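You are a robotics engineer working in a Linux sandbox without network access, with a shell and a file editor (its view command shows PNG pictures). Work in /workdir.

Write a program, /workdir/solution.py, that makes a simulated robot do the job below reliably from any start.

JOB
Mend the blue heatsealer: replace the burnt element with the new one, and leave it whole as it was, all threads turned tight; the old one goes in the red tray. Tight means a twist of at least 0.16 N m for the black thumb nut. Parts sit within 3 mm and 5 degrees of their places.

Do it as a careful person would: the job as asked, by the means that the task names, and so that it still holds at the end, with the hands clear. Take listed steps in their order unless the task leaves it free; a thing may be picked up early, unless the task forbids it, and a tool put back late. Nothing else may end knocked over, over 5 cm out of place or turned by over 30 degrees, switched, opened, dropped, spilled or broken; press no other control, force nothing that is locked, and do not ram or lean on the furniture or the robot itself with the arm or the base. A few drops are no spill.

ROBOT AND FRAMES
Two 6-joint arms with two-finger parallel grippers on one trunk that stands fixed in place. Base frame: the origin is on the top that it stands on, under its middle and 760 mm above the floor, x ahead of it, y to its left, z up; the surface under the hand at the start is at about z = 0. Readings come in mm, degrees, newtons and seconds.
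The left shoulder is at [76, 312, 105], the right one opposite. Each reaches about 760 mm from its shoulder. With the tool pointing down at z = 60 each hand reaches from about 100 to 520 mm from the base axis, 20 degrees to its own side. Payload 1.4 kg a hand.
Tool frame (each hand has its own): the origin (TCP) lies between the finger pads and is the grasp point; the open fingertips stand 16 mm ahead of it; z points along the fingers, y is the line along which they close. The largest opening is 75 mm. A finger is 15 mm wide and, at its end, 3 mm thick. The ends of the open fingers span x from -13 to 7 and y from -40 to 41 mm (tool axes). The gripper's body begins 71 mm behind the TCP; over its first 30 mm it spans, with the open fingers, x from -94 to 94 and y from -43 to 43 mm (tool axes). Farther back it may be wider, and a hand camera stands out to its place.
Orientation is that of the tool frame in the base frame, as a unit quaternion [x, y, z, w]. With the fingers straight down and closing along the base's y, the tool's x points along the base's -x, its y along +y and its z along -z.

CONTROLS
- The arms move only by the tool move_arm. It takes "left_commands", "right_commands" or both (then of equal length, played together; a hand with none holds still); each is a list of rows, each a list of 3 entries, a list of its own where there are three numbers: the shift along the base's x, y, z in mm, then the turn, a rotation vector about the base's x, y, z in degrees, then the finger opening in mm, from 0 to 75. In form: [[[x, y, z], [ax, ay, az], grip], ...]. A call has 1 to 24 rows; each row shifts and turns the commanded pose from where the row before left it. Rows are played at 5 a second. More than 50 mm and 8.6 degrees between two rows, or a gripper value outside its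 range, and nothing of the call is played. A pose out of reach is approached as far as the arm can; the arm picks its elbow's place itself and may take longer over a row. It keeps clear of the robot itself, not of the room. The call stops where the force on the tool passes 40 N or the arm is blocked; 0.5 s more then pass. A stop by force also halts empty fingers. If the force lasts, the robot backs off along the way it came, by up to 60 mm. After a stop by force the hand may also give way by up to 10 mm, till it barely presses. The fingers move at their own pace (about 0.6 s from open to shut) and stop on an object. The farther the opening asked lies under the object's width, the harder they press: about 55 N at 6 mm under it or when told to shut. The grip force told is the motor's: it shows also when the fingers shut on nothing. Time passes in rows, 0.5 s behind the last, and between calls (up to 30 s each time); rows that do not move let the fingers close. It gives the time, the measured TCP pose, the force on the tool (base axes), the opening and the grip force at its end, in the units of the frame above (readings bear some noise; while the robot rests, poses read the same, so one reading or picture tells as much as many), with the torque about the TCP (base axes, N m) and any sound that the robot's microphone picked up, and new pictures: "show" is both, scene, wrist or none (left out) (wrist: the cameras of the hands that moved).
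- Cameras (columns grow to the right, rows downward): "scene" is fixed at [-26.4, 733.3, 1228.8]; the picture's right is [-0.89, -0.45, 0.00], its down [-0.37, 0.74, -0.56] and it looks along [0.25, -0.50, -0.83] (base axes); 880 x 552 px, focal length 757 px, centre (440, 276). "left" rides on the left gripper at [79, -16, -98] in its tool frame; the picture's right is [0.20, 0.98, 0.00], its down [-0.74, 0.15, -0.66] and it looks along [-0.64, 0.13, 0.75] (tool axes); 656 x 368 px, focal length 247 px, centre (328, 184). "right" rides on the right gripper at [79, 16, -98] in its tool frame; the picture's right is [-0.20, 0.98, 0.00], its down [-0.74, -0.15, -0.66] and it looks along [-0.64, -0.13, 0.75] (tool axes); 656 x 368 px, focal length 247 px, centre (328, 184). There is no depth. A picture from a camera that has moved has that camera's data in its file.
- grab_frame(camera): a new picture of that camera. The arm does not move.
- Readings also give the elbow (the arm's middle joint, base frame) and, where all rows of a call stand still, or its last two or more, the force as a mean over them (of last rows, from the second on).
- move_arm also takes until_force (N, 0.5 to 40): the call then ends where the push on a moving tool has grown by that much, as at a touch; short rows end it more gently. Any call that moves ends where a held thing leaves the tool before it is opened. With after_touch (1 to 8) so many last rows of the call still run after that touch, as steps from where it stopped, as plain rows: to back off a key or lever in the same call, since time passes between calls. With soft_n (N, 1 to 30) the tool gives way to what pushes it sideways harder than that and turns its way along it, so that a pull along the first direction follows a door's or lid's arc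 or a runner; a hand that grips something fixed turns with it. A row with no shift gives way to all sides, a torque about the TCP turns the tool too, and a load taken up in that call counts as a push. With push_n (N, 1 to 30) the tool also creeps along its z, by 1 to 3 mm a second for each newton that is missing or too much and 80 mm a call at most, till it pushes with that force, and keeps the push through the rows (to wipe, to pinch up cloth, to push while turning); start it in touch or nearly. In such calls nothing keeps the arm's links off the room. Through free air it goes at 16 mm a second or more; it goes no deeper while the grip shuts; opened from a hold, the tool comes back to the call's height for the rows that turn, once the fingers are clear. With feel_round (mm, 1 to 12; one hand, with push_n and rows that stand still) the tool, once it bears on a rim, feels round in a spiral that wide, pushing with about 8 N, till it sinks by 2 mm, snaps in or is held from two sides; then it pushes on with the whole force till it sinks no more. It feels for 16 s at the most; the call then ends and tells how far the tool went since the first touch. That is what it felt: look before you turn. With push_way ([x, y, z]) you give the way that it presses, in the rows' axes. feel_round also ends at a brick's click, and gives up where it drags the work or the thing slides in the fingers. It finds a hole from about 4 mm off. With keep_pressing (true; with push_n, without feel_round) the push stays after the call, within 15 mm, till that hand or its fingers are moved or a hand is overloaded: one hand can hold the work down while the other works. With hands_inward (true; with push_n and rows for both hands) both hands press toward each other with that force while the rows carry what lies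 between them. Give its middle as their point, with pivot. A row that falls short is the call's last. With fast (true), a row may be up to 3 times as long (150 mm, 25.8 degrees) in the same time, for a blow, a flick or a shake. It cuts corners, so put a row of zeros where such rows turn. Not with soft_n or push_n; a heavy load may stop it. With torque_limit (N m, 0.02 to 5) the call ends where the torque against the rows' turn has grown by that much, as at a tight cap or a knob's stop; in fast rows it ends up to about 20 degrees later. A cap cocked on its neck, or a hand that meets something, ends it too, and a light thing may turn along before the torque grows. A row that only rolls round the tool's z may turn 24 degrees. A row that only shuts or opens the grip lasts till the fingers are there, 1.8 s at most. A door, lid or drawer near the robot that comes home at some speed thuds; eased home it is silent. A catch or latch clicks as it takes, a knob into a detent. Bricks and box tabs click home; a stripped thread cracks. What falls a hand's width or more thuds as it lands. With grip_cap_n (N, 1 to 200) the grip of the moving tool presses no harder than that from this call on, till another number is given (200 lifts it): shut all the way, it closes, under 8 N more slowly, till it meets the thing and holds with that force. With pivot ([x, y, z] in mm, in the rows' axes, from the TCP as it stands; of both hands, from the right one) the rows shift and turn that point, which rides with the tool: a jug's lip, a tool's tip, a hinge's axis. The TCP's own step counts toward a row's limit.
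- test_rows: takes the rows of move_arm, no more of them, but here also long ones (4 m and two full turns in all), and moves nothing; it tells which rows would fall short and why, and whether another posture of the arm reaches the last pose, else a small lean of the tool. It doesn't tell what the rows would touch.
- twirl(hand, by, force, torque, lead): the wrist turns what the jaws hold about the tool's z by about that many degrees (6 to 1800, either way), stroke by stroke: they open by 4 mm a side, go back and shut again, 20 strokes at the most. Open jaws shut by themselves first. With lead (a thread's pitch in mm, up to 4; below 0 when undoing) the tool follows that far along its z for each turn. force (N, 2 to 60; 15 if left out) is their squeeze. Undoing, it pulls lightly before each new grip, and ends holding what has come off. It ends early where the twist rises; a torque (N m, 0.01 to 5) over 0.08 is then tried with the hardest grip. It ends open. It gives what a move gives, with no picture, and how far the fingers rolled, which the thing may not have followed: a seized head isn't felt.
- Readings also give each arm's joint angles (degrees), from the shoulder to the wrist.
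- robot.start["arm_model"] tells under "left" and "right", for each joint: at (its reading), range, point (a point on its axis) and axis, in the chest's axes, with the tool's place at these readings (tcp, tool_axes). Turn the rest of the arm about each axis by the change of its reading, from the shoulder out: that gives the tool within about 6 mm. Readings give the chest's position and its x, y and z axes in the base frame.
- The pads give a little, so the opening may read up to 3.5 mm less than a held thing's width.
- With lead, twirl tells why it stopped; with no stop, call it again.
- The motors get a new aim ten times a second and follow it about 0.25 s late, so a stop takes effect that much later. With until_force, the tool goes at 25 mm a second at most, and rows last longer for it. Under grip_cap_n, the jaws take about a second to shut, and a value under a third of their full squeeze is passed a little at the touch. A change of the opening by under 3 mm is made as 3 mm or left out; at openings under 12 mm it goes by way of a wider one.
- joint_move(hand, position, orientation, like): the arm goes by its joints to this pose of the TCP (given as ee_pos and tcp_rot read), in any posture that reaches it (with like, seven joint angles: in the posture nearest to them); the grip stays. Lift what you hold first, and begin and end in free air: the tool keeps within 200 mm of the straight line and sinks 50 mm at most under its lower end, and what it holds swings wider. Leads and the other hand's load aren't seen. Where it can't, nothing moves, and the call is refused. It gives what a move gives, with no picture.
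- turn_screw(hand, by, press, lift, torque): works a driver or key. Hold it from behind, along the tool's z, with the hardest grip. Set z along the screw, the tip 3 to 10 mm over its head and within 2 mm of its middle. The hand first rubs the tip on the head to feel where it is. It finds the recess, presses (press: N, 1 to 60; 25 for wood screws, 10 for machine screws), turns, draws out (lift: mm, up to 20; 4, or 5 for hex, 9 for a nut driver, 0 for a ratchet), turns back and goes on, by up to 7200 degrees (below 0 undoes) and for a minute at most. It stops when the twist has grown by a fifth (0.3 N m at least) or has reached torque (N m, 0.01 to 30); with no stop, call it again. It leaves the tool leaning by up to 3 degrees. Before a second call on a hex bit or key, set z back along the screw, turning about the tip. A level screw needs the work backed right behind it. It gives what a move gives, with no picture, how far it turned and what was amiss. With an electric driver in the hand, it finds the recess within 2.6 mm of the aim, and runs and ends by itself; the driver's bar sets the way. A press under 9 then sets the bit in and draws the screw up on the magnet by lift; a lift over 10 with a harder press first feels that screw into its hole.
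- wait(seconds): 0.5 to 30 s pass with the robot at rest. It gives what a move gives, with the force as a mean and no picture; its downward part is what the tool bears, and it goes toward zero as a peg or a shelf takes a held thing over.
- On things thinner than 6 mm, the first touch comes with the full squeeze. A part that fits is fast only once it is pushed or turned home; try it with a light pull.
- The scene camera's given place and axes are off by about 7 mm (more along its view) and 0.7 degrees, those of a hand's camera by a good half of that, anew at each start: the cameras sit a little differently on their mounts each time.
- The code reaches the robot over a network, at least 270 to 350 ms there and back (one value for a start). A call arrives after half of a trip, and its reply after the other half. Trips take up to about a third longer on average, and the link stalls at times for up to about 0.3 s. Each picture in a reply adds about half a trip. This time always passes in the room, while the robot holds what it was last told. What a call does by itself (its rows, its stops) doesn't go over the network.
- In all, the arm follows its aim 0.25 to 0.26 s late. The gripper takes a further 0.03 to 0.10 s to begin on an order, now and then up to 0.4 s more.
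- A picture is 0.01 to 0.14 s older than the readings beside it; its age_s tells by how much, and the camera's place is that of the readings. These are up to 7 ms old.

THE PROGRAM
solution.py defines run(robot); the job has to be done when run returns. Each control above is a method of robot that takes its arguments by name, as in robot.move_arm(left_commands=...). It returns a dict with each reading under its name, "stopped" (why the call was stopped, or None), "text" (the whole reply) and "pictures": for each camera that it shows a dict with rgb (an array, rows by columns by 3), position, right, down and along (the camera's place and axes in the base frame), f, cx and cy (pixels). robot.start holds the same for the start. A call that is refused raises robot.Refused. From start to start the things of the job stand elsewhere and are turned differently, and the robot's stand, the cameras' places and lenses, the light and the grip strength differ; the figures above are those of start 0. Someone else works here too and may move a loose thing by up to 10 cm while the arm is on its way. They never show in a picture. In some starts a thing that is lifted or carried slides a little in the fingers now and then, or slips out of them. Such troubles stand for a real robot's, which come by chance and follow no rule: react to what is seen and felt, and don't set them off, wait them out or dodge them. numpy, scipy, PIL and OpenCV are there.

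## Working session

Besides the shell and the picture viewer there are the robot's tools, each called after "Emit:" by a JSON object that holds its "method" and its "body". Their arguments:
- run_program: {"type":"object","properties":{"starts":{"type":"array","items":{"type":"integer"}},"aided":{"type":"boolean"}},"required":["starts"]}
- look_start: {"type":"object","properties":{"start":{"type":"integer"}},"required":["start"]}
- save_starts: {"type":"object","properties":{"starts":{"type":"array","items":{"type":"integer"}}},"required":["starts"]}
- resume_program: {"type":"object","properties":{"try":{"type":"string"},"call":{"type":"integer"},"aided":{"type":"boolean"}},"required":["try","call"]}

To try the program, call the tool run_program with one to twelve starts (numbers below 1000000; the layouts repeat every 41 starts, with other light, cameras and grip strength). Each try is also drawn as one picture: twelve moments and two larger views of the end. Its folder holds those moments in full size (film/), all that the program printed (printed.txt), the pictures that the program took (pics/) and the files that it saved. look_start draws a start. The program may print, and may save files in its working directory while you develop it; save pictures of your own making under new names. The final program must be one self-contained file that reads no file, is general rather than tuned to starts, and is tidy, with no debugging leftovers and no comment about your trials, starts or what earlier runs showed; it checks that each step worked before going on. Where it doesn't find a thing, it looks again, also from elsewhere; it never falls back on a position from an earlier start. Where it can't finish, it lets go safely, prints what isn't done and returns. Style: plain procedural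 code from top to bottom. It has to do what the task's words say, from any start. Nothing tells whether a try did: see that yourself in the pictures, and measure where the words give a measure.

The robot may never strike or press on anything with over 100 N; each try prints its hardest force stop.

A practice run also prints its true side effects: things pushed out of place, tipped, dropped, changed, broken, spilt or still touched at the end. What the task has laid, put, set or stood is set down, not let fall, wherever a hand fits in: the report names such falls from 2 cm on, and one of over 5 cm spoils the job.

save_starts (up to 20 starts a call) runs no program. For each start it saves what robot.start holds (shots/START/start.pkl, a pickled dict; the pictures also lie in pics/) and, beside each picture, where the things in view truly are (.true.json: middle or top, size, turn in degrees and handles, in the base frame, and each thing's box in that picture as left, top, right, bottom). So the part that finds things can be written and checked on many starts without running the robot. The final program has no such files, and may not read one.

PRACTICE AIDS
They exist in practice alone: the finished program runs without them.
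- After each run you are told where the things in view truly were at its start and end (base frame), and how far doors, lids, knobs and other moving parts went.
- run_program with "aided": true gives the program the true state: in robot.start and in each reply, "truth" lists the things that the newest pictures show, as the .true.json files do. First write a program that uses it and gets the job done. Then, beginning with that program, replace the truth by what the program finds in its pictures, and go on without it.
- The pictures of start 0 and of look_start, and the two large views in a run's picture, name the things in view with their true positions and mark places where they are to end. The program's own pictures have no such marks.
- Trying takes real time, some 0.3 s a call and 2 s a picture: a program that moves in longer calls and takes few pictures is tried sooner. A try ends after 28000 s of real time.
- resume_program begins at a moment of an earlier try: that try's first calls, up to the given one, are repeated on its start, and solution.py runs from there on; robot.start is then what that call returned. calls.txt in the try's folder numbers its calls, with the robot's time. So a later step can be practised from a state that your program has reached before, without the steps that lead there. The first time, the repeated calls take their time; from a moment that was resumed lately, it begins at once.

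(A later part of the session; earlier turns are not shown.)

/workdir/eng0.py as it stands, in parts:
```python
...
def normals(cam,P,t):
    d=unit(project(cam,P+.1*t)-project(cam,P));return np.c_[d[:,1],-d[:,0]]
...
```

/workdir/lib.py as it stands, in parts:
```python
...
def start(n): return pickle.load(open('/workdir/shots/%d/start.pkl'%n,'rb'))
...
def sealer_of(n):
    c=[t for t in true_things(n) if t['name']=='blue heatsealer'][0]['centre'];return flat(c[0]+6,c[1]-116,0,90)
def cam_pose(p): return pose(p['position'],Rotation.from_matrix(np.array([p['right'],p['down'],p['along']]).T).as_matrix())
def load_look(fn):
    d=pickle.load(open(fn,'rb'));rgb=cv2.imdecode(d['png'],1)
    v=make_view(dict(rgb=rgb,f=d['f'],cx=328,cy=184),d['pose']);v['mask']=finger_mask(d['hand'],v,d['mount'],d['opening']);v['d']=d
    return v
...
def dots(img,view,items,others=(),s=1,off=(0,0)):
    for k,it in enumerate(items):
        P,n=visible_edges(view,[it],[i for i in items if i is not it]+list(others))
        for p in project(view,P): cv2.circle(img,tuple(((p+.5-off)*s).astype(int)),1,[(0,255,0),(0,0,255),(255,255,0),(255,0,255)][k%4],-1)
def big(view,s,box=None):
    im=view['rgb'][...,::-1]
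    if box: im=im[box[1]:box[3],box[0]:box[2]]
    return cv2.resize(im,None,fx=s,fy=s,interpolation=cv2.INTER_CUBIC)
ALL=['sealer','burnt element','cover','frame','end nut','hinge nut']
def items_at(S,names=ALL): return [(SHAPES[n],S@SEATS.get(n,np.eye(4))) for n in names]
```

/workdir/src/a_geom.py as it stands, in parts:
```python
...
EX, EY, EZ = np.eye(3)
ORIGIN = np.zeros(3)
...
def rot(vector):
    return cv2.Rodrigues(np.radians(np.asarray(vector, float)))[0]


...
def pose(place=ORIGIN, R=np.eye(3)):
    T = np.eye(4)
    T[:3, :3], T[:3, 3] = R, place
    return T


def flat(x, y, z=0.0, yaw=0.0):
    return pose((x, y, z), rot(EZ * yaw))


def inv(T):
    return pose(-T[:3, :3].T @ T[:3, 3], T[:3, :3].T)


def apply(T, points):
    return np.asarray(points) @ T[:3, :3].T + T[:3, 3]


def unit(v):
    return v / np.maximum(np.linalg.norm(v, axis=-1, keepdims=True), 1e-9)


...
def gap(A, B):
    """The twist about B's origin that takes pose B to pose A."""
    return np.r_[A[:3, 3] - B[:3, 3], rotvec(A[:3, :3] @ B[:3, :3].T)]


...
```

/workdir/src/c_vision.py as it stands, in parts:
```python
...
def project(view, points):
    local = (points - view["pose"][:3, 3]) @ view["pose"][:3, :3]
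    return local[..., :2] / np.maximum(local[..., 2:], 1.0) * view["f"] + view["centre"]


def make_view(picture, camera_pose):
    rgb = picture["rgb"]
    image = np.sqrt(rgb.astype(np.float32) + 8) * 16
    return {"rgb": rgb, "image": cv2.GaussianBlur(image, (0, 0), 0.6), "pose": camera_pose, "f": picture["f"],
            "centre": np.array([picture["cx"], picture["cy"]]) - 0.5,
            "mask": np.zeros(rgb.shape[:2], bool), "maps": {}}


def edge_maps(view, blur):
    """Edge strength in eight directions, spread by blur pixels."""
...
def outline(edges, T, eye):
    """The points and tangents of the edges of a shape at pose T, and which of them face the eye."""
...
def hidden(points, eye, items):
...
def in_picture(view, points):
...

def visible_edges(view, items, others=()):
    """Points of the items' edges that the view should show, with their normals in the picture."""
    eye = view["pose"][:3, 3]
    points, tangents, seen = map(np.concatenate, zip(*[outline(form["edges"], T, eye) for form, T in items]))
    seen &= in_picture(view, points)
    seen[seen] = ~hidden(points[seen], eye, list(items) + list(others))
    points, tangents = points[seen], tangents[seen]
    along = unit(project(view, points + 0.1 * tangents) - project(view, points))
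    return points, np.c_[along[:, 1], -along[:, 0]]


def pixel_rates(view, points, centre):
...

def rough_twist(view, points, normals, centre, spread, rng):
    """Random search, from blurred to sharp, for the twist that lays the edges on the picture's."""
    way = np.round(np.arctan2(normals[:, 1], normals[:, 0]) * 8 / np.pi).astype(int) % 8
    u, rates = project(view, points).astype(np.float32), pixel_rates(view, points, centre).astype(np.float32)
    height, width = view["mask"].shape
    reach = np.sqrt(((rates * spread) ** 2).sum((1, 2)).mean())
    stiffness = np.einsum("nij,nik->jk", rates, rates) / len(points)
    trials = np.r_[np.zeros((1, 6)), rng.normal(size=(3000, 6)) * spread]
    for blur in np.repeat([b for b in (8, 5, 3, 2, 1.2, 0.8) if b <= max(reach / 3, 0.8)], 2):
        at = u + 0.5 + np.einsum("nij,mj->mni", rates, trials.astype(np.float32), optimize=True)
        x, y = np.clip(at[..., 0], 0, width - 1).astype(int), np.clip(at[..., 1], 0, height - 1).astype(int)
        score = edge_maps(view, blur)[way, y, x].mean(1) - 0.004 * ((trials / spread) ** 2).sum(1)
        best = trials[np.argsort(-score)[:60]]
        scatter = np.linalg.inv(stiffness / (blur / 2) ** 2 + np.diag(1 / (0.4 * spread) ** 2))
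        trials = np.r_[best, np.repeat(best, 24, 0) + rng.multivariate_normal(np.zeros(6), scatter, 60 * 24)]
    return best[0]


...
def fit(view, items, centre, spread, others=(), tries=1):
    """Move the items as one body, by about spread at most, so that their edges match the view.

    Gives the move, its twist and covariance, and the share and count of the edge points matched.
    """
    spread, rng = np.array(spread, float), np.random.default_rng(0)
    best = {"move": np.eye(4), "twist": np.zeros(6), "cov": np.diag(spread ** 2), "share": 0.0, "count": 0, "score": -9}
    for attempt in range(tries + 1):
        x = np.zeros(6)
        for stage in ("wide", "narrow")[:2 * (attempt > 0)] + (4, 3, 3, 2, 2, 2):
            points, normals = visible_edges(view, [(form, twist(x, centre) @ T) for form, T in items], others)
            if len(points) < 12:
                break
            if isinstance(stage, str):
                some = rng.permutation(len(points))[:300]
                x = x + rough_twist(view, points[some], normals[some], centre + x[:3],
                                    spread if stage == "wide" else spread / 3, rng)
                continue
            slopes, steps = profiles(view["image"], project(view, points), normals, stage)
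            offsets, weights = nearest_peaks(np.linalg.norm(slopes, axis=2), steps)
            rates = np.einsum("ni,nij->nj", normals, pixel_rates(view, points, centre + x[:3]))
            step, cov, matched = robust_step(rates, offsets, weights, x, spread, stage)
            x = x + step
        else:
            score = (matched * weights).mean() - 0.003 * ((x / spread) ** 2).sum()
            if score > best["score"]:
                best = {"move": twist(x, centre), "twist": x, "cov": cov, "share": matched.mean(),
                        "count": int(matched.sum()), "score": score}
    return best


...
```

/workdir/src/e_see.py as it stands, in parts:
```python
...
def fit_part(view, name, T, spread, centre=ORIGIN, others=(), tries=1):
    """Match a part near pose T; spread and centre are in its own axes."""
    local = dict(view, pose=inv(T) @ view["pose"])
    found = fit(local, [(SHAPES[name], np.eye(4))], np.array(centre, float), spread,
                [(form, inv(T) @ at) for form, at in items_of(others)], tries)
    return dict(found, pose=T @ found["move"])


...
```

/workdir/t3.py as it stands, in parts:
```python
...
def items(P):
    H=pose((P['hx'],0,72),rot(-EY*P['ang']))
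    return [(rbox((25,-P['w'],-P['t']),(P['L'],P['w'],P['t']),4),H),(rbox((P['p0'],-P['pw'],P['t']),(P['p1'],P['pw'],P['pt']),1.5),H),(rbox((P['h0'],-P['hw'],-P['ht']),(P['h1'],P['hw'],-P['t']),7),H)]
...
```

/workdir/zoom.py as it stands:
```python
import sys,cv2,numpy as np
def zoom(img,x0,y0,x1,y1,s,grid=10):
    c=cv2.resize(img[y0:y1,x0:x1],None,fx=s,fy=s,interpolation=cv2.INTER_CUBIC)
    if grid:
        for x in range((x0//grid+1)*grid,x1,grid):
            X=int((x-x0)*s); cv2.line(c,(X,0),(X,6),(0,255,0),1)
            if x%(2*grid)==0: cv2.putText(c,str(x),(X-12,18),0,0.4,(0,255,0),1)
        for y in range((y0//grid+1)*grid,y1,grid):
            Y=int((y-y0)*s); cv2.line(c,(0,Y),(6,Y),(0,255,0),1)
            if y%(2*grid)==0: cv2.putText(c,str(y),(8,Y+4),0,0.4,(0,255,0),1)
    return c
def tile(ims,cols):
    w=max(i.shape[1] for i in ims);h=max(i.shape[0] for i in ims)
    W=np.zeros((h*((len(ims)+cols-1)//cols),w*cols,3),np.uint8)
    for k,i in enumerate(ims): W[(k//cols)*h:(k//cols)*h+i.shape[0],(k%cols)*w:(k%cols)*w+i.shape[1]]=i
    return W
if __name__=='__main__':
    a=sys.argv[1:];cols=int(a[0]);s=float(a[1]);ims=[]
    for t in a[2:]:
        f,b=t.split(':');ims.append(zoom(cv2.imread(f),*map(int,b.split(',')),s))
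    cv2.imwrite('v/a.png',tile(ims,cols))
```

```bash
cd /workdir && cp -r src src_old1 && cat > src/b_model.py <<'EOF'
# ---------------------------------------------------------------- shapes
# An edge sample is a row: point, tangent, the normals of its two faces, radius of its rounding.
# A solid hides edges: a box or an upright cylinder, given by its lowest and highest corner.
# Marks are points of a known tint. A part's origin is in the middle of its underside.

def line(a, b, n1, n2, radius=0.0, step=4.0):
    a, b = np.array(a, float), np.array(b, float)
    count = max(3, int(np.linalg.norm(b - a) / step))
    along = (np.arange(count)[:, None] + 0.5) / count
    return np.c_[a + (b - a) * along, np.tile(np.r_[unit(b - a), n1, n2, radius], (count, 1))]


def ring(centre, radius, count, facing=EZ, outward=1):
    angle = np.arange(count) * 2 * np.pi / count
    out = np.c_[np.cos(angle), np.sin(angle), 0 * angle]
    return np.c_[centre + radius * out, np.cross(EZ, out), np.tile(facing, (count, 1)), outward * out, 0 * angle]


def rectangle(x, y, z, facing=EZ, outward=1):
    return np.concatenate([np.r_[line((-x, s * y, z), (x, s * y, z), facing, outward * s * EY),
                                 line((s * x, -y, z), (s * x, y, z), facing, outward * s * EX, step=1.5)]
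                           for s in (-1, 1)])


def shaft(x, radius, low, high):
    return np.concatenate([line((x, 0, low), (x, 0, high), a * EX, b * EY, radius, 1.5)
                           for a in (-1, 1) for b in (-1, 1)])


def grid(xs, ys, zs):
    return np.stack(np.meshgrid(xs, ys, zs), -1).reshape(-1, 3).astype(float)


def box(x, y, low, high, x0=0.0, y0=0.0):
    return "box", np.array([x0 - x, y0 - y, low]), np.array([x0 + x, y0 + y, high])


def cylinder(radius, low, high, x0=0.0):
    return ("cylinder",) + box(radius, radius, low, high, x0)[1:]


def shape(edges, solids, marks):
    low, high = np.min([s[1] for s in solids], 0), np.max([s[2] for s in solids], 0)
    return {"edges": np.concatenate(edges), "solids": solids, "marks": marks, "low": low, "high": high,
            "skin": grid(*[np.linspace(a, b, 2 + int((b - a) / 14)) for a, b in zip(low, high)])}


STUD_X, PIN_X, DECK, TRAY_FLOOR, REST_TOP = 114.0, 90.0, 60.0, 4.0, 14.0


def body_shape():
    """x runs toward the hinge and y toward the label; the origin is on the table under the element."""
    r = 5.6
    x0, x1, y, low, high = -132.9 + r, 185.0, 40.1 - r, 4.4 + r, DECK - r
    edges = [line((x0, -y, high), (x0, y, high), EZ, -EX, r, 3), line((x0, -y, low), (x0, y, low), -EZ, -EX, r)]
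    solids = [box(160, 38.3, 6, 58.3, 29), box(156, 34.5, 50, DECK, 29)]
    for s in (-1, 1):
        stud, pin = s * STUD_X, s * PIN_X
        edges += [line((x0, s * y, high), (x1, s * y, high), EZ, s * EY, r),
                  line((x0, s * y, low), (x1, s * y, low), -EZ, s * EY, r, 8),
                  line((x0, s * y, low), (x0, s * y, high), -EX, s * EY, r, 3),
                  ring((stud, 0, 62), 7, 20), shaft(stud, 2.45, 65, 75.5), ring((stud, 0, 77.5), 1.5, 8),
                  shaft(pin, 1.9, 60.5, 69.5)]
        solids.append(cylinder(2.3, DECK, 77.5, stud))
    label, socket, dial = pose((44.1, 40.3, 30.8), rot(-90 * EX)), pose((-133.1, 0, 27.3), rot(-90 * EY)), \
        pose((-78, 40, 30.8), rot(-90 * EX))
    for T, rows in ((label, rectangle(47.2, 15.4, 0)), (socket, rectangle(9.9, 13.4, 0)),
                    (dial, np.r_[ring((0, 0, 11.5), 11, 20), shaft(0, 11, 3, 10)])):
        if T is not dial:
            rows[:, 9:12] = EZ
        edges.append(np.c_[apply(T, rows[:, :3]), (rows[:, 3:12].reshape(-1, 3) @ T[:3, :3].T).reshape(-1, 9), rows[:, 12]])
    return shape(edges, solids, {"blue": np.r_[grid(range(-125, 151, 25), (-33, 33), [DECK]), grid([-132], (-28, 28), (15, 45))]})


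def frame_shape():
    edges, solids = [rectangle(100, 10.1, 3, outward=-1)], []
    for s in (-1, 1):
        edges += [line((s * 127, -24, 3), (s * 127, 24, 3), EZ, s * EX, step=2.5),
                  line((-70, s * 24, 11.7), (70, s * 24, 11.7), EZ, s * EY),
                  line((-70, s * 21.9, 11.7), (70, s * 21.9, 11.7), EZ, -s * EY, step=8),
                  ring((s * STUD_X, 0, 3), 3.1, 12, outward=-1)]
        for e in (-1, 1):
            edges += [line((e * 70, s * 24, 3), (e * 127, s * 24, 3), EZ, s * EY),
                      line((e * 69.7, s * 24, 3), (e * 69.7, s * 24, 11.7), e * EX, s * EY, step=2)]
        solids += [box(70, 1.1, 0, 11.7, 0, s * 22.9), box(127, 6.95, 0, 3, 0, s * 17.05),
                   box(13.5, 24, 0, 3, s * 113.5)]
    return shape(edges, solids, {"plain": grid(range(-120, 121, 30), (-16, 16), [3])})


def cover_shape():
    edges = [rectangle(84, 8.6, 10)]
    for s in (-1, 1):
        edges += [line((-84, s * 19.9, 2), (84, s * 19.9, 2), EZ, s * EY)]
        edges += [line((e * 84, s * 8.6, 2), (e * 84, s * 19.9, 2), EZ, e * EX, step=2) for e in (-1, 1)]
    return shape(edges, [box(84, 8.6, 0, 10), box(84, 19.9, 0, 2)], {"warm": grid(range(-78, 79, 26), (-14, 0, 14), [2])})


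def element_shape(marks):
    edges = [rectangle(97.8, 5.9, 7.4), rectangle(97.8, 5.9, 0, -EZ)]
    for s in (-1, 1):
        edges += [ring((s * PIN_X, 0, 7.4), 2.75, 12, outward=-1), ring((s * PIN_X, 0, 0), 2.75, 12, -EZ, -1),
                  line((s * 82.3, -5.9, 7.4), (s * 82.3, 5.9, 7.4), EZ, EZ, step=2),
                  line((-80, s * 2, 7.7), (80, s * 2, 7.7), EZ, EZ, step=8)]
        edges += [line((s * 97.8, e * 5.9, 0), (s * 97.8, e * 5.9, 7.4), s * EX, e * EY, step=2) for e in (-1, 1)]
    return shape(edges, [box(97.8, 5.9, 0, 7.4)], dict(marks, warm=grid((-95, -85, 85, 95), (-3, 3), [7.4])))


def nut_shape():
    edges = [ring((0, 0, 16), 12.25, 32), ring((0, 0, 5.3), 12.25, 32, -EZ), shaft(0, 12.4, 6, 15),
             ring((0, 0, 16), 2.55, 12, outward=-1), ring((0, 0, 0), 2.55, 12, -EZ, -1)]
    return shape(edges, [cylinder(12.25, 5.3, 16), cylinder(7.5, 0, 5.3)], {"dark": grid((-6, 0, 6), (-6, 0, 6), [11])})


def tray_shape():
    edges = [line((-113, s * 42.5, 21), (113, s * 42.5, 21), EZ, s * EY) for s in (-1, 1)]
    edges += [line((s * 125, -31, 21), (s * 125, 31, 21), EZ, s * EX, step=2) for s in (-1, 1)]
    solids = [box(125, 42.5, 0, TRAY_FLOOR)]
    solids += [wall for s in (-1, 1) for wall in (box(125, 2, 0, 22, 0, s * 40.5), box(2, 42.5, 0, 22, s * 123))]
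    return shape(edges, solids, {"red": grid(range(-115, 116, 23), (-34, 34), [20])})


RIBBON = grid(range(-70, 71, 20), [0], [7.4])
SHAPES = {"sealer": body_shape(), "tray": tray_shape(), "cover": cover_shape(), "frame": frame_shape(),
          "burnt element": element_shape({"dark": RIBBON}), "new element": element_shape({"pale": RIBBON + 3.8 * EY}),
          "end nut": nut_shape(), "hinge nut": nut_shape()}
SEATS = {"burnt element": flat(0, 0, DECK), "new element": flat(0, 0, DECK), "cover": flat(0, 0, DECK),
         "frame": flat(0, 0, DECK + 2), "end nut": flat(-STUD_X, 0, DECK + 5), "hinge nut": flat(STUD_X, 0, DECK + 5)}
NUTS = ("end nut", "hinge nut")

# The outlines of the right hand's shut fingers as its camera sees them, and that camera's mount,
# in the tool frame. The left hand is the mirror image.
FINGERS = (np.array([[4.71, -25.37, -64.17], [6.81, -23.08, -49.73], [6.56, -7.8, -12.49], [6.37, -3.14, 14.93],
                     [5.56, -0.56, 14.81], [-6.05, -0.04, 13.17], [-48.35, -2.47, -34.11]]),
           np.array([[-57.63, 2.34, -45.32], [-9.05, -0.79, 9.75], [4.55, -0.19, 16.2], [6.26, 2.29, 15.25],
                     [6.35, 7.22, -12.55], [6.31, 24.94, -54.71], [6.17, 24.97, -62.33], [-41.98, 24.05, -63.06]]))
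MOUNT = pose((78.62, 16.3, -98.21), rot((-29.499, -36.235, 96.816)))


EOF
python - <<'EOF'
import re
s=open('/workdir/src/c_vision.py').read()
s=s.replace('''    eye = view["pose"][:3, 3]
    points, tangents, seen = map(np.concatenate, zip(*[outline(form["edges"], T, eye) for form, T in items]))
    seen &= in_picture(view, points)
    seen[seen] = ~hidden(points[seen], eye, list(items) + list(others))
    points, tangents = points[seen], tangents[seen]
    along = unit(project(view, points + 0.1 * tangents) - project(view, points))
    return points, np.c_[along[:, 1], -along[:, 0]]
''','''    eye = view["pose"][:3, 3]
    points, tangents, seen = map(np.concatenate, zip(*[outline(form["edges"], T, eye) for form, T in items]))
    seen &= in_picture(view, points)
    seen[seen] = ~hidden(points[seen], eye, list(items) + list(others))
    apart = np.unique(project(view, points[seen]) // 2 @ (1, 1000), return_index=True)[1]
    points, tangents = points[seen][apart], tangents[seen][apart]
    along = unit(project(view, points + 0.1 * tangents) - project(view, points))
    return points, np.c_[along[:, 1], -along[:, 0]], fair_shares(tangents @ items[0][1][:3, 0])
''')
s=s.replace('''def visible_edges(view, items, others=()):
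    """Points of the items' edges that the view should show, with their normals in the picture."""''','''def fair_shares(slants):
    """Weights by which the few edges across a long thing count as much as the many along it."""
    lengthwise = np.abs(slants) > 0.95
    shares = 1 / np.maximum(np.where(lengthwise, lengthwise.sum(), (~lengthwise).sum()), 20)
    return shares / shares.sum()


def visible_edges(view, items, others=()):
    """Points of the items' edges that the view should show, their normals in the picture and their weights."""''')
s=s.replace("def rough_twist(view, points, normals, centre, spread, rng):","def rough_twist(view, points, normals, shares, centre, spread, rng):")
s=s.replace("score = edge_maps(view, blur)[way, y, x].mean(1) - 0.004","score = edge_maps(view, blur)[way, y, x] @ (shares / shares.sum()) - 0.004")
s=s.replace("            points, normals = visible_edges(","            points, normals, shares = visible_edges(")
s=s.replace("rough_twist(view, points[some], normals[some], centre + x[:3],","rough_twist(view, points[some], normals[some], shares[some], centre + x[:3],")
s=s.replace("score = (matched * weights).mean() - 0.003","score = (matched * np.sqrt(weights)) @ shares - 0.003")
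s=s.replace('"share": matched.mean(),','"share": matched @ shares,')
open('/workdir/src/c_vision.py','w').write(s)
l=open('/workdir/lib.py').read().replace("P,n=visible_edges","P,n,_=visible_edges");open('/workdir/lib.py','w').write(l)
EOF
cat > t8.py <<'EOF'
from lib import *
# colour statistics
def tints(rgb):
    c=cv2.GaussianBlur(rgb.astype(np.float32)+10,(0,0),.7)
    c=c/np.median((c/c.mean(2,keepdims=True))[::4,::4].reshape(-1,3),0)
    return c,np.median(c.mean(2)[:int(.6*len(c))])
import collections
D=collections.defaultdict(list)
def add(v,names,poses,tag):
    c,m=tints(v['rgb'])
    for n in names:
        for t,P in SHAPES[n]['marks'].items():
            P=apply(poses[n],P);ok=in_picture(v,P);ok[ok]=~hidden(P[ok],v['pose'][:3,3],[(SHAPES[k],poses[k]) for k in poses if k!=n]);u=np.round(project(v,P[ok])).astype(int)
            for r,g,b in c[u[:,1],u[:,0]]: D[tag,n,t].append(((b-r)/max(r,b),(r-g)/r,(g-b)/r,(r+g+b)/3/m))
for f in sorted(glob.glob('runs/01[23]*/looks/*.pkl')):
    v=load_look(f);d=v['d'];P=dict(d['poses'])
    if d['held']: P[d['held'][0]]=v['pose']@inv(d['mount'])@d['held'][1]
    if '013' in f: P['tray']=flat(390,-370);P.pop('end nut');P.pop('hinge nut');P['end nut']=flat(341,-256)
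    else: P={k:P[k] for k in ['sealer']+d['fitted']}
    add(v,list(P),P,'hand')
for k in D: print(k,len(D[k]),*np.percentile(D[k],[5,25,50,75,95],axis=0).T.round(2))
ims=[]
for n in (46,47,48,54,50,20):
    v=load_look('runs/013_start8/looks/%03d.pkl'%n);im=big(v,1.4).copy();dots(im,v,[(SHAPES['tray'],flat(390,-370)),(SHAPES['end nut'],flat(341,-256)),(SHAPES['sealer'],v['d']['poses']['sealer'])],s=1.4);ims.append(im)
cv2.imwrite('v/a.png',tile(ims,2))
EOF
python t8.py
```

```text
('hand', 'sealer', 'blue') 1163 [0.08 0.29 0.42 0.5  0.56] [-0.46 -0.35 -0.25 -0.14 -0.05] [-0.82 -0.64 -0.46 -0.26 -0.05] [0.48 0.69 1.04 1.28 1.8 ]
('hand', 'frame', 'plain') 918 [-0.09 -0.02  0.01  0.04  0.09] [-0.1  -0.03 -0.02 -0.01  0.04] [-0.03 -0.01  0.01  0.03  0.07] [0.77 1.17 1.39 1.71 2.15]
('hand', 'burnt element', 'warm') 341 [-0.72 -0.69 -0.62 -0.39  0.03] [-0.08  0.1   0.18  0.21  0.25] [0.01 0.28 0.42 0.49 0.51] [0.39 0.59 0.78 1.15 1.96]
('hand', 'end nut', 'dark') 243 [-0.05 -0.01  0.01  0.02  0.05] [-0.04 -0.02 -0.01  0.01  0.05] [-0.04 -0.02 -0.    0.01  0.03] [0.26 0.39 0.64 0.96 1.13]
('hand', 'hinge nut', 'dark') 152 [-0.03 -0.01  0.    0.01  0.04] [-0.04 -0.02 -0.01  0.    0.01] [-0.02 -0.    0.01  0.02  0.03] [0.25 0.38 0.47 0.62 0.78]
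('hand', 'tray', 'red') 137 [-0.75 -0.73 -0.71 -0.68 -0.64] [0.6  0.65 0.67 0.69 0.71] [0.02 0.03 0.03 0.04 0.05] [0.38 0.54 0.73 0.86 0.99]
('hand', 'cover', 'warm') 448 [-0.51 -0.49 -0.46 -0.41 -0.36] [0.15 0.18 0.2  0.22 0.23] [0.2  0.23 0.25 0.27 0.29] [0.54 0.81 1.01 1.18 1.5 ]
('hand', 'burnt element', 'dark') 101 [-0.39 -0.23 -0.18 -0.13 -0.05] [0.02 0.06 0.1  0.14 0.22] [0.02 0.05 0.08 0.1  0.15] [0.25 0.34 0.41 0.49 1.1 ]
('hand', 'new element', 'pale') 46 [-0.08 -0.05  0.01  0.06  0.09] [-0.1  -0.09 -0.05 -0.01  0.01] [-0.    0.02  0.04  0.06  0.08] [0.79 1.42 1.97 2.06 2.23]
('hand', 'new element', 'warm') 52 [-0.71 -0.69 -0.67 -0.43  0.03] [-0.08  0.11  0.17  0.2   0.21] [0.05 0.32 0.49 0.5  0.52] [0.54 0.86 1.11 1.31 1.99]
```

View /workdir/v/a.png

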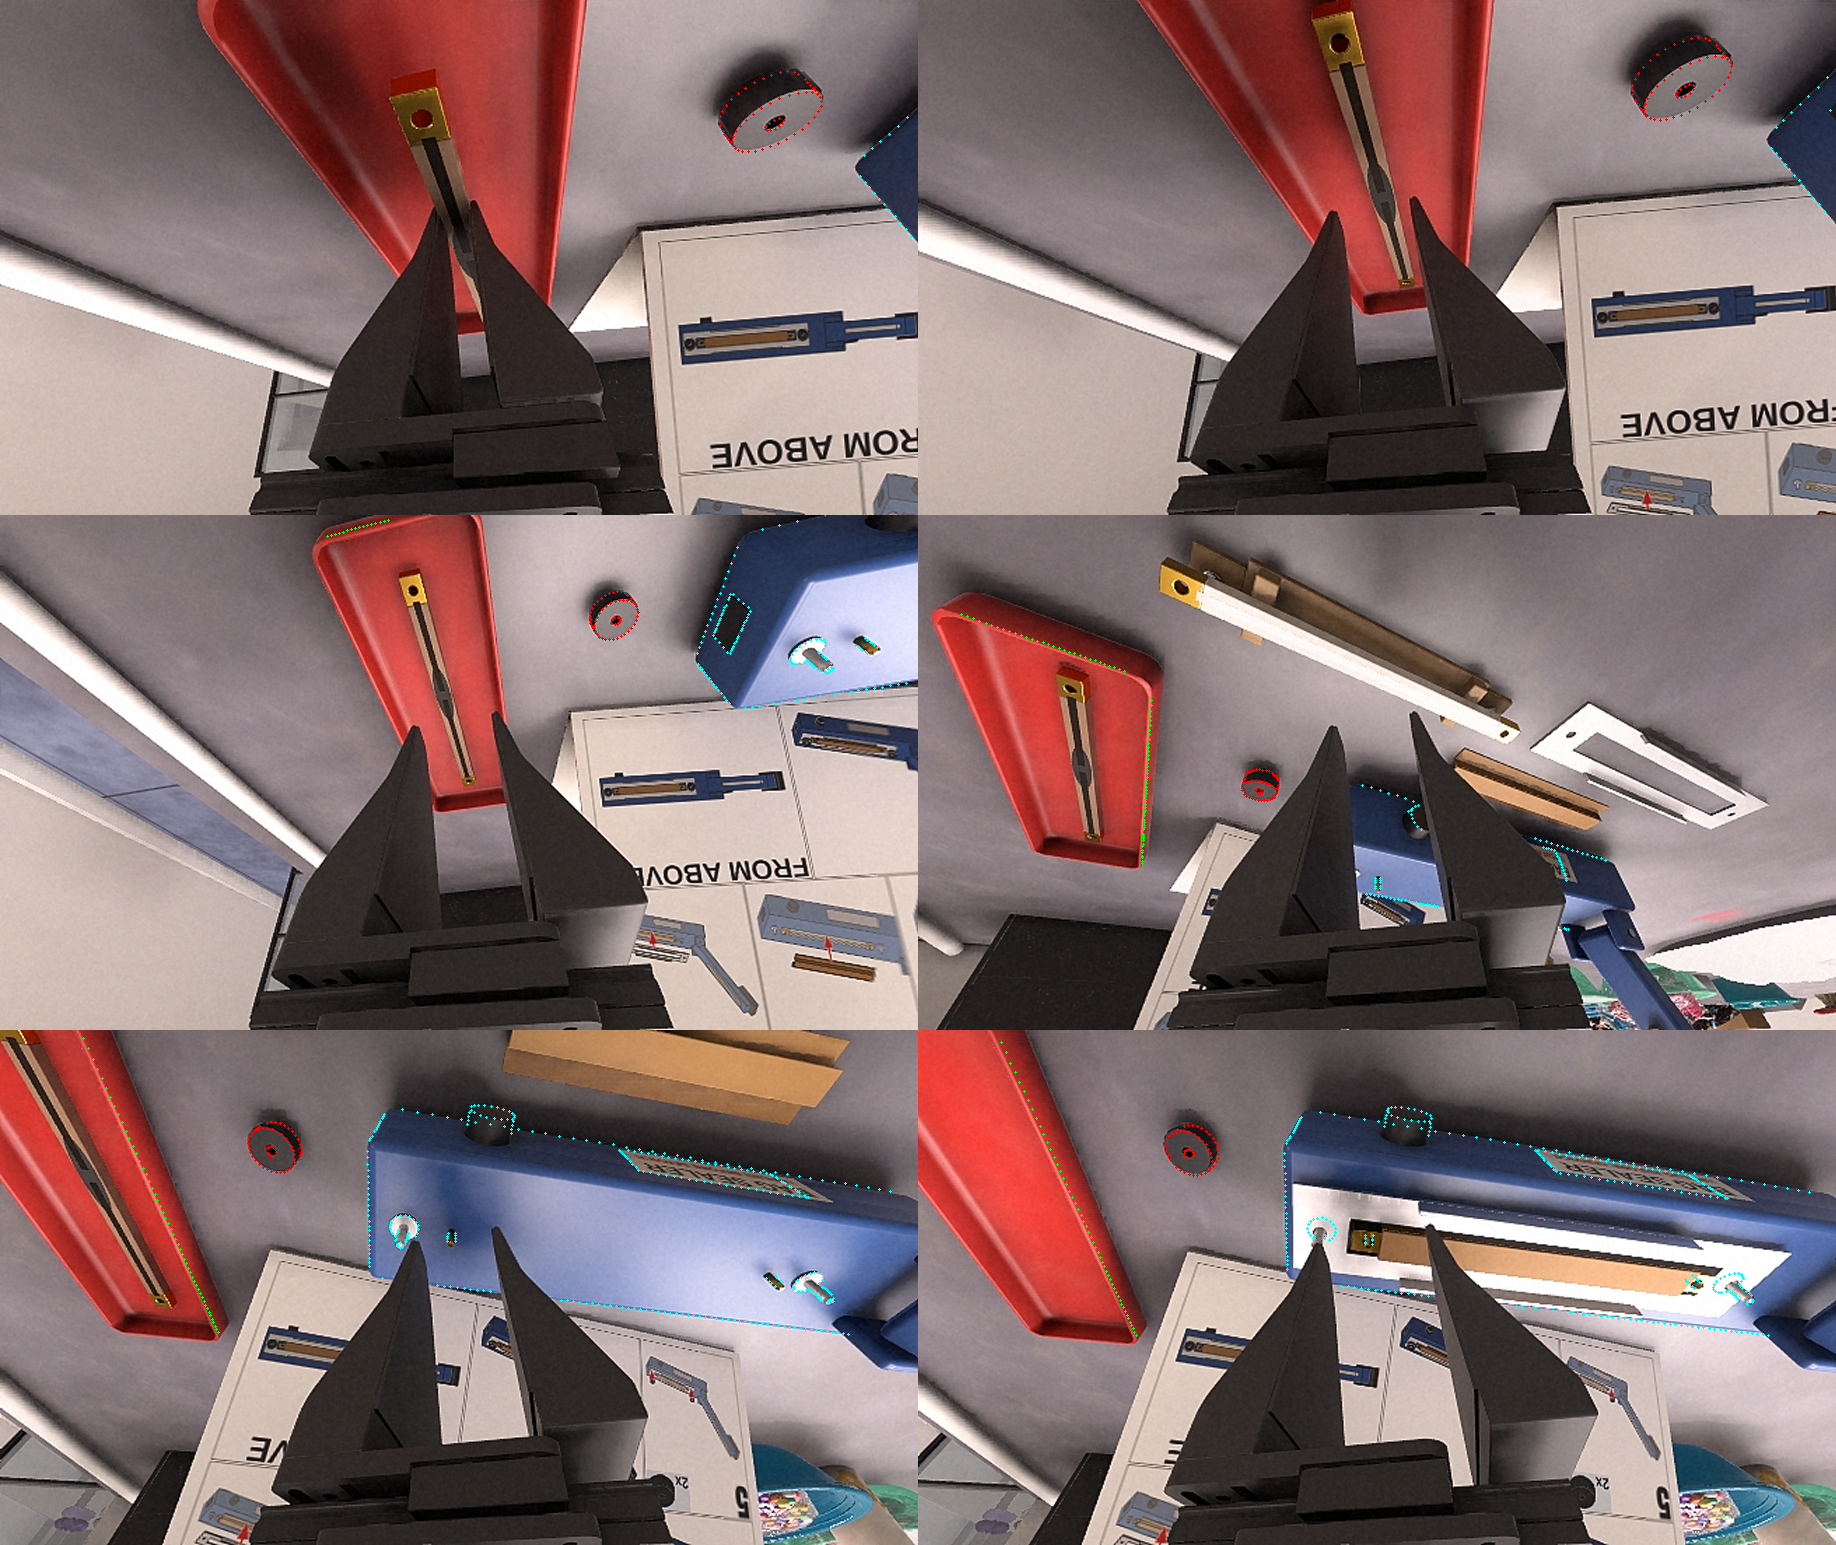

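```bash
cd /workdir && python - <<'EOF'
s=open('/workdir/src/b_model.py').read()
a=s.index('def tray_shape');b=s.index('RIBBON =')
s=s[:a]+'''def tray_shape():
    edges, solids = [], [box(123, 40.5, 1, TRAY_FLOOR)]
    for s in (-1, 1):
        for z, facing in ((20, EZ), (3, -EZ)):
            edges += [line((-112, s * 40.5, z), (112, s * 40.5, z), facing, s * EY, 2),
                      line((s * 123, -30, z), (s * 123, 30, z), facing, s * EX, 2, 2)]
        solids += [box(124, 1, 3, 21, 0, s * 40.5), box(1, 41.5, 3, 21, s * 123)]
    return shape(edges, solids, {"red": grid(range(-115, 116, 23), (-34, 34), [20])})


'''+s[b:]
s=s.replace('{"dark": grid((-6, 0, 6), (-6, 0, 6), [11])}','{"plain": grid((-6, 0, 6), (-6, 0, 6), [11])}')
open('/workdir/src/b_model.py','w').write(s)
EOF
cat > src/c_z_search.py <<'EOF'
def fit_part(view, name, T, spread, others=(), centre=ORIGIN, tries=1):
    """Match a part near pose T; spread and centre are in its own axes."""
    local = dict(view, pose=inv(T) @ view["pose"])
    found = fit(local, [(SHAPES[name], np.eye(4))], np.array(centre, float), spread,
                [(form, inv(T) @ at) for form, at in others], tries)
    return dict(found, pose=T @ found["move"])


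# ---------------------------------------------------------------- searching a picture

def tint_maps(view):
    """How well each pixel has each tint, from -1 to 1, and 0 where the picture tells nothing."""
    maps = view["maps"]
    if "tints" not in maps:
        colour = cv2.GaussianBlur(view["rgb"].astype(np.float32) + 10, (0, 0), 0.7)
        colour /= np.median((colour / colour.mean(2, keepdims=True))[::4, ::4].reshape(-1, 3), 0)
        r, g, b = colour.transpose(2, 0, 1)
        light = colour.mean(2) / np.median(colour.mean(2)[:len(r) * 3 // 5])
        cold = (b - r) / np.maximum(r, b)
        tints = {"blue": (cold - 0.17) / 0.12, "red": np.minimum((r - g) / r - 0.33, 0.2 - (g - b) / r) / 0.08,
                 "warm": np.minimum(-cold - 0.2, (g - b) / r - 0.1) / 0.08, "plain": (0.2 - np.abs(cold)) / 0.08,
                 "dark": (0.85 - light) / 0.2, "pale": np.minimum((light - 0.85) / 0.2, (0.2 - np.abs(cold)) / 0.08)}
        maps["tints"] = {tint: np.clip(value, -1, 1) * usable_pixels(view) for tint, value in tints.items()}
    return maps["tints"]


def usable_pixels(view):
    return np.pad(~view["mask"][2:-2, 2:-2], 2)


def pixels_of(view, local):
    height, width = view["mask"].shape
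    u = local[..., :2] / np.maximum(local[..., 2:], 1) * view["f"] + view["centre"] + 0.5
    return np.clip(u[..., 1], 0, height - 1).astype(int), np.clip(u[..., 0], 0, width - 1).astype(int)


def tint_scores(view, form, guesses):
    seen_from = inv(view["pose"]) @ guesses
    turn, place = seen_from[:, :3, :3].transpose(0, 2, 1), seen_from[:, None, :3, 3]
    return np.mean([tint_maps(view)[tint][pixels_of(view, points @ turn + place)].mean(1)
                    for tint, points in form["marks"].items()], 0)


def edge_scores(view, edges, guesses, blur):
    seen_from = (inv(view["pose"]) @ guesses).astype(np.float32)
    turn, place = seen_from[:, :3, :3].transpose(0, 2, 1), seen_from[:, None, :3, 3]
    rounded = edges[:, :3] + edges[:, 12:] * unit(edges[:, 6:9] + edges[:, 9:12])
    points, tangents, n1, n2 = [v.astype(np.float32) @ turn for v in (rounded, edges[:, 3:6], edges[:, 6:9], edges[:, 9:12])]
    points += place
    a, b = (n1 * points).sum(2), (n2 * points).sum(2)
    facing = np.where(edges[:, 12] > 0, a * b < 0, np.minimum(a, b) < 0)
    along = tangents[..., :2] * points[..., 2:] - points[..., :2] * tangents[..., 2:]
    way = np.round(np.arctan2(-along[..., 0], along[..., 1]) * 8 / np.pi).astype(int) % 8
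    rows, columns = pixels_of(view, points)
    strength = (np.minimum(edge_maps(view, blur)[way, rows, columns], 0.7) - 0.2) * usable_pixels(view)[rows, columns]
    return (strength * facing).sum(1) / np.maximum(facing.sum(1), 1)


def search(view, form, guesses, slack):
    """The few poses that suit the picture best, climbing from the guesses; slack is a twist's size."""
    rng = np.random.default_rng(0)
    edges = form["edges"][~hidden(form["edges"][:, :3] + 0.6 * EZ, 2000 * EZ, form.get("covers", ()))]
    shares = fair_shares(edges[:, 3])
    edges = edges[rng.choice(len(edges), min(len(edges), 110), replace=False, p=shares)]
    grain = np.median(np.linalg.norm(guesses[:, :3, 3] - view["pose"][:3, 3], axis=1)) / view["f"]
    coarse = min((form["high"] - form["low"])[:2].mean() / grain / 6, 6)

    def scores(poses, blur):
        return edge_scores(view, edges, poses, blur) + 0.15 * tint_scores(view, form, poses)

    blurs = [blur for blur in (5, 3, 2, 1.2) if blur <= max(coarse, 1.2)]
    best = guesses[np.argsort(-scores(guesses, blurs[0]))[:160]]
    for blur in np.repeat(blurs, 3):
        steps = rng.normal(size=(len(best), 16, 6)) * slack * blur * grain * rng.random((len(best), 16, 1))
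        steps[:, 0] = 0
        moves = np.tile(np.eye(4), (len(best), 16, 1, 1))
        moves[..., :3, 3] = steps[..., :3]
        moves[..., :3, :3] = Rotation.from_rotvec(steps[..., 3:].reshape(-1, 3), degrees=True).as_matrix().reshape(-1, 16, 3, 3)
        trials = best[:, None] @ moves
        score = scores(trials.reshape(-1, 4, 4), blur).reshape(-1, 16)
        best = trials[np.arange(len(best)), score.argmax(1)][np.argsort(-score.max(1))]
    few = []
    for T in best:
        if len(few) < 6 and all(np.linalg.norm(gap(T, other) * (1, 1, 1, 0.3, 0.3, 0.3)) > 12 for other in few):
            few.append(T)
    return few


def scatter(near, reach, count, yaws, rng):
    """Level poses on the table, spread over a disc."""
    radius, angle = reach * np.sqrt(rng.random(count)), rng.uniform(0, 2 * np.pi, count)
    guesses = np.tile(np.eye(4), (count, 1, 1))
    guesses[:, :3, :3] = Rotation.from_rotvec(np.outer(rng.uniform(*yaws, count), EZ), degrees=True).as_matrix()
    guesses[:, :2, 3] = near[:2] + radius[:, None] * np.c_[np.cos(angle), np.sin(angle)]
    return guesses


EOF
cat > t9.py <<'EOF'
from lib import *
import time
def whole(names):
    items=[(SHAPES[n],SEATS.get(n,np.eye(4))) for n in names]
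    E=np.concatenate([np.c_[apply(T,f['edges'][:,:3]),f['edges'][:,3:]] for f,T in items])
    return dict(SHAPES['sealer'],edges=E,covers=items,marks=dict(SHAPES['sealer']['marks'],warm=grid(range(-70,71,20),[0],[70])))
W=whole(ALL)
for n in range(int(sys.argv[1]),40,2):
    p=start(n)['pictures']['scene'];v=make_view(p,cam_pose(p));t=time.time()
    few=search(v,W,scatter(np.array([380,20]),260,30000,(0,180),np.random.default_rng(0)),np.array([1.5,1,.15,.05,.05,.5]))
    R=[]
    for T in few:
        f=fit(v,items_at(T),T[:3,3],[8,8,8,1,1,2],tries=1);P=f['move']@T;R.append((f['score'],f['share'],f['count'],tint_scores(v,W,P[None])[0],P))
    R.sort(key=lambda r:-r[0]);ok=[np.abs(gap(r[4],sealer_of(n)))[:2].max()<30 and abs(gap(r[4],sealer_of(n))[5])<5 for r in R]
    print(n,'%.1fs'%(time.time()-t),gap(R[0][4],sealer_of(n)).round(0),'%.2f %.2f %d %.2f'%R[0][:4],'| false',['%.2f %.2f %d %.2f'%r[:4] for r,o in zip(R,ok) if not o][:1])
EOF
export OMP_NUM_THREADS=1; python t9.py 0 > o0 & python t9.py 1 > o1; wait; cat o0 o1
```

```text
0 2.8s [14.  8.  4. -1. -1.  0.] 0.89 0.95 520 0.93 | false ['0.45 0.53 293 0.18']
2 2.5s [15.  6. 14.  1. -1.  1.] 0.85 0.93 522 0.91 | false ['0.42 0.50 351 0.73']
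4 2.5s [10. -4.  5.  0. -0. -0.] 0.83 0.89 561 0.66 | false ['0.40 0.45 367 0.27']
6 2.3s [-6. -1.  1.  0. -0.  0.] 0.83 0.89 483 0.62 | false []
8 2.0s [-9.  3.  2. -0.  0.  1.] 0.91 0.95 632 0.93 | false ['0.42 0.49 383 0.77']
10 1.9s [-6. -3.  3.  0.  0. -0.] 0.83 0.88 471 0.86 | false ['0.29 0.36 150 -0.95']
12 1.9s [15. -9. -0. -1. -1. -1.] 0.88 0.93 531 0.92 | false ['0.45 0.50 322 0.60']
14 2.0s [ 2.  4.  2. -0. -0.  1.] 0.85 0.91 477 0.92 | false ['0.49 0.59 376 0.77']
16 2.0s [ 9. -5. 13.  1. -0. -0.] 0.83 0.89 537 0.66 | false ['0.51 0.62 407 0.73']
18 1.9s [-10.  -0.  10.   0.   1.  -0.] 0.66 0.72 529 0.72 | false ['0.44 0.49 409 0.45']
20 1.8s [-7. -3. -7. -0.  0. -0.] 0.90 0.95 507 0.93 | false ['0.42 0.49 280 0.60']
22 1.9s [ 9. -6.  6. -0. -0. -1.] 0.91 0.95 594 0.77 | false []
24 2.0s [ 9. -1.  5.  0. -1. -0.] 0.86 0.92 496 0.71 | false []
26 1.8s [-24.   8.  -3.  -0.   0.  -1.] 0.49 0.54 303 0.52 | false ['0.40 0.45 252 0.33']
28 1.8s [-11.  -6.   1.  -1.  -0.  -0.] 0.89 0.92 536 0.85 | false ['0.50 0.58 397 0.58']
30 1.9s [-13.   2.  -7.   0.  -0.  -0.] 0.86 0.90 540 0.86 | false []
32 1.9s [ 5.  3. -5.  0. -1.  1.] 0.86 0.93 519 0.73 | false []
34 1.9s [-4. -4.  3. -0.  0.  0.] 0.88 0.93 501 0.91 | false ['0.54 0.64 407 0.81']
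36 1.8s [ 2.  1.  0.  0. -0.  0.] 0.93 0.96 667 0.73 | false ['0.49 0.56 454 0.45']
38 1.9s [-3. -4.  4. -1. -1. -1.] 0.87 0.92 506 0.78 | false ['0.39 0.44 295 0.50']
1 2.8s [23. -3. 13. -2. -2. -1.] 0.76 0.81 475 0.61 | false ['0.41 0.50 313 0.29']
3 2.5s [ 1. -4. -0.  0. -0.  0.] 0.88 0.92 518 0.90 | false []
5 2.5s [-3. -7.  9. -0.  0. -0.] 0.88 0.94 629 0.88 | false ['0.42 0.46 385 0.57']
7 2.2s [ 6. -3.  1. -0. -0.  0.] 0.89 0.94 506 0.93 | false ['0.46 0.53 271 0.20']
9 2.1s [20. -1. -0.  0. -0.  0.] 0.88 0.94 610 0.92 | false ['0.44 0.49 401 0.68']
11 1.9s [-2.  4. -2.  0. -0.  0.] 0.90 0.94 653 0.78 | false ['0.39 0.43 359 0.32']
13 1.9s [ 6. -5. -4.  1. -1.  1.] 0.82 0.89 504 0.75 | false ['0.36 0.41 241 0.39']
15 1.9s [ 4.  7.  4. -1. -1. -0.] 0.90 0.95 527 0.89 | false ['0.45 0.50 313 0.58']
17 1.9s [-2.  1. -5. -0.  0.  1.] 0.90 0.94 650 0.85 | false ['0.38 0.42 351 0.51']
19 1.9s [-8. -5. -8.  0.  0.  0.] 0.87 0.91 592 0.85 | false ['0.40 0.43 350 0.53']
21 1.8s [-7. 12. -8.  0. -0. -0.] 0.90 0.95 514 0.93 | false []
23 2.0s [ 2. -4.  4.  0. -0.  0.] 0.67 0.73 391 0.57 | false ['0.55 0.60 313 0.58']
25 2.1s [-3. -2.  4.  0. -0. -0.] 0.63 0.68 419 -0.37 | false ['0.35 0.40 157 -0.34']
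27 2.0s [-10.   3.   3.   0.   0.   0.] 0.89 0.94 652 0.91 | false []
29 2.0s [ 8. 21. 14.  1. -1.  1.] 0.84 0.91 488 0.75 | false ['0.48 0.58 351 0.57']
31 2.0s [ 4.  2. -4. -0. -0.  0.] 0.88 0.93 510 0.85 | false ['0.48 0.55 372 0.82']
33 2.1s [ 4. -0.  4.  0. -1.  0.] 0.87 0.93 656 0.79 | false ['0.46 0.55 441 0.59']
35 1.9s [ 1. 23. -5.  1. -0.  0.] 0.83 0.87 478 0.78 | false []
37 1.9s [ -1. -15.   3.  -1.  -0.   0.] 0.87 0.91 640 0.82 | false ['0.37 0.41 349 0.46']
39 1.9s [13.  9. -6.  0. -1.  0.] 0.88 0.93 640 0.82 | false ['0.34 0.40 313 -0.58']
```

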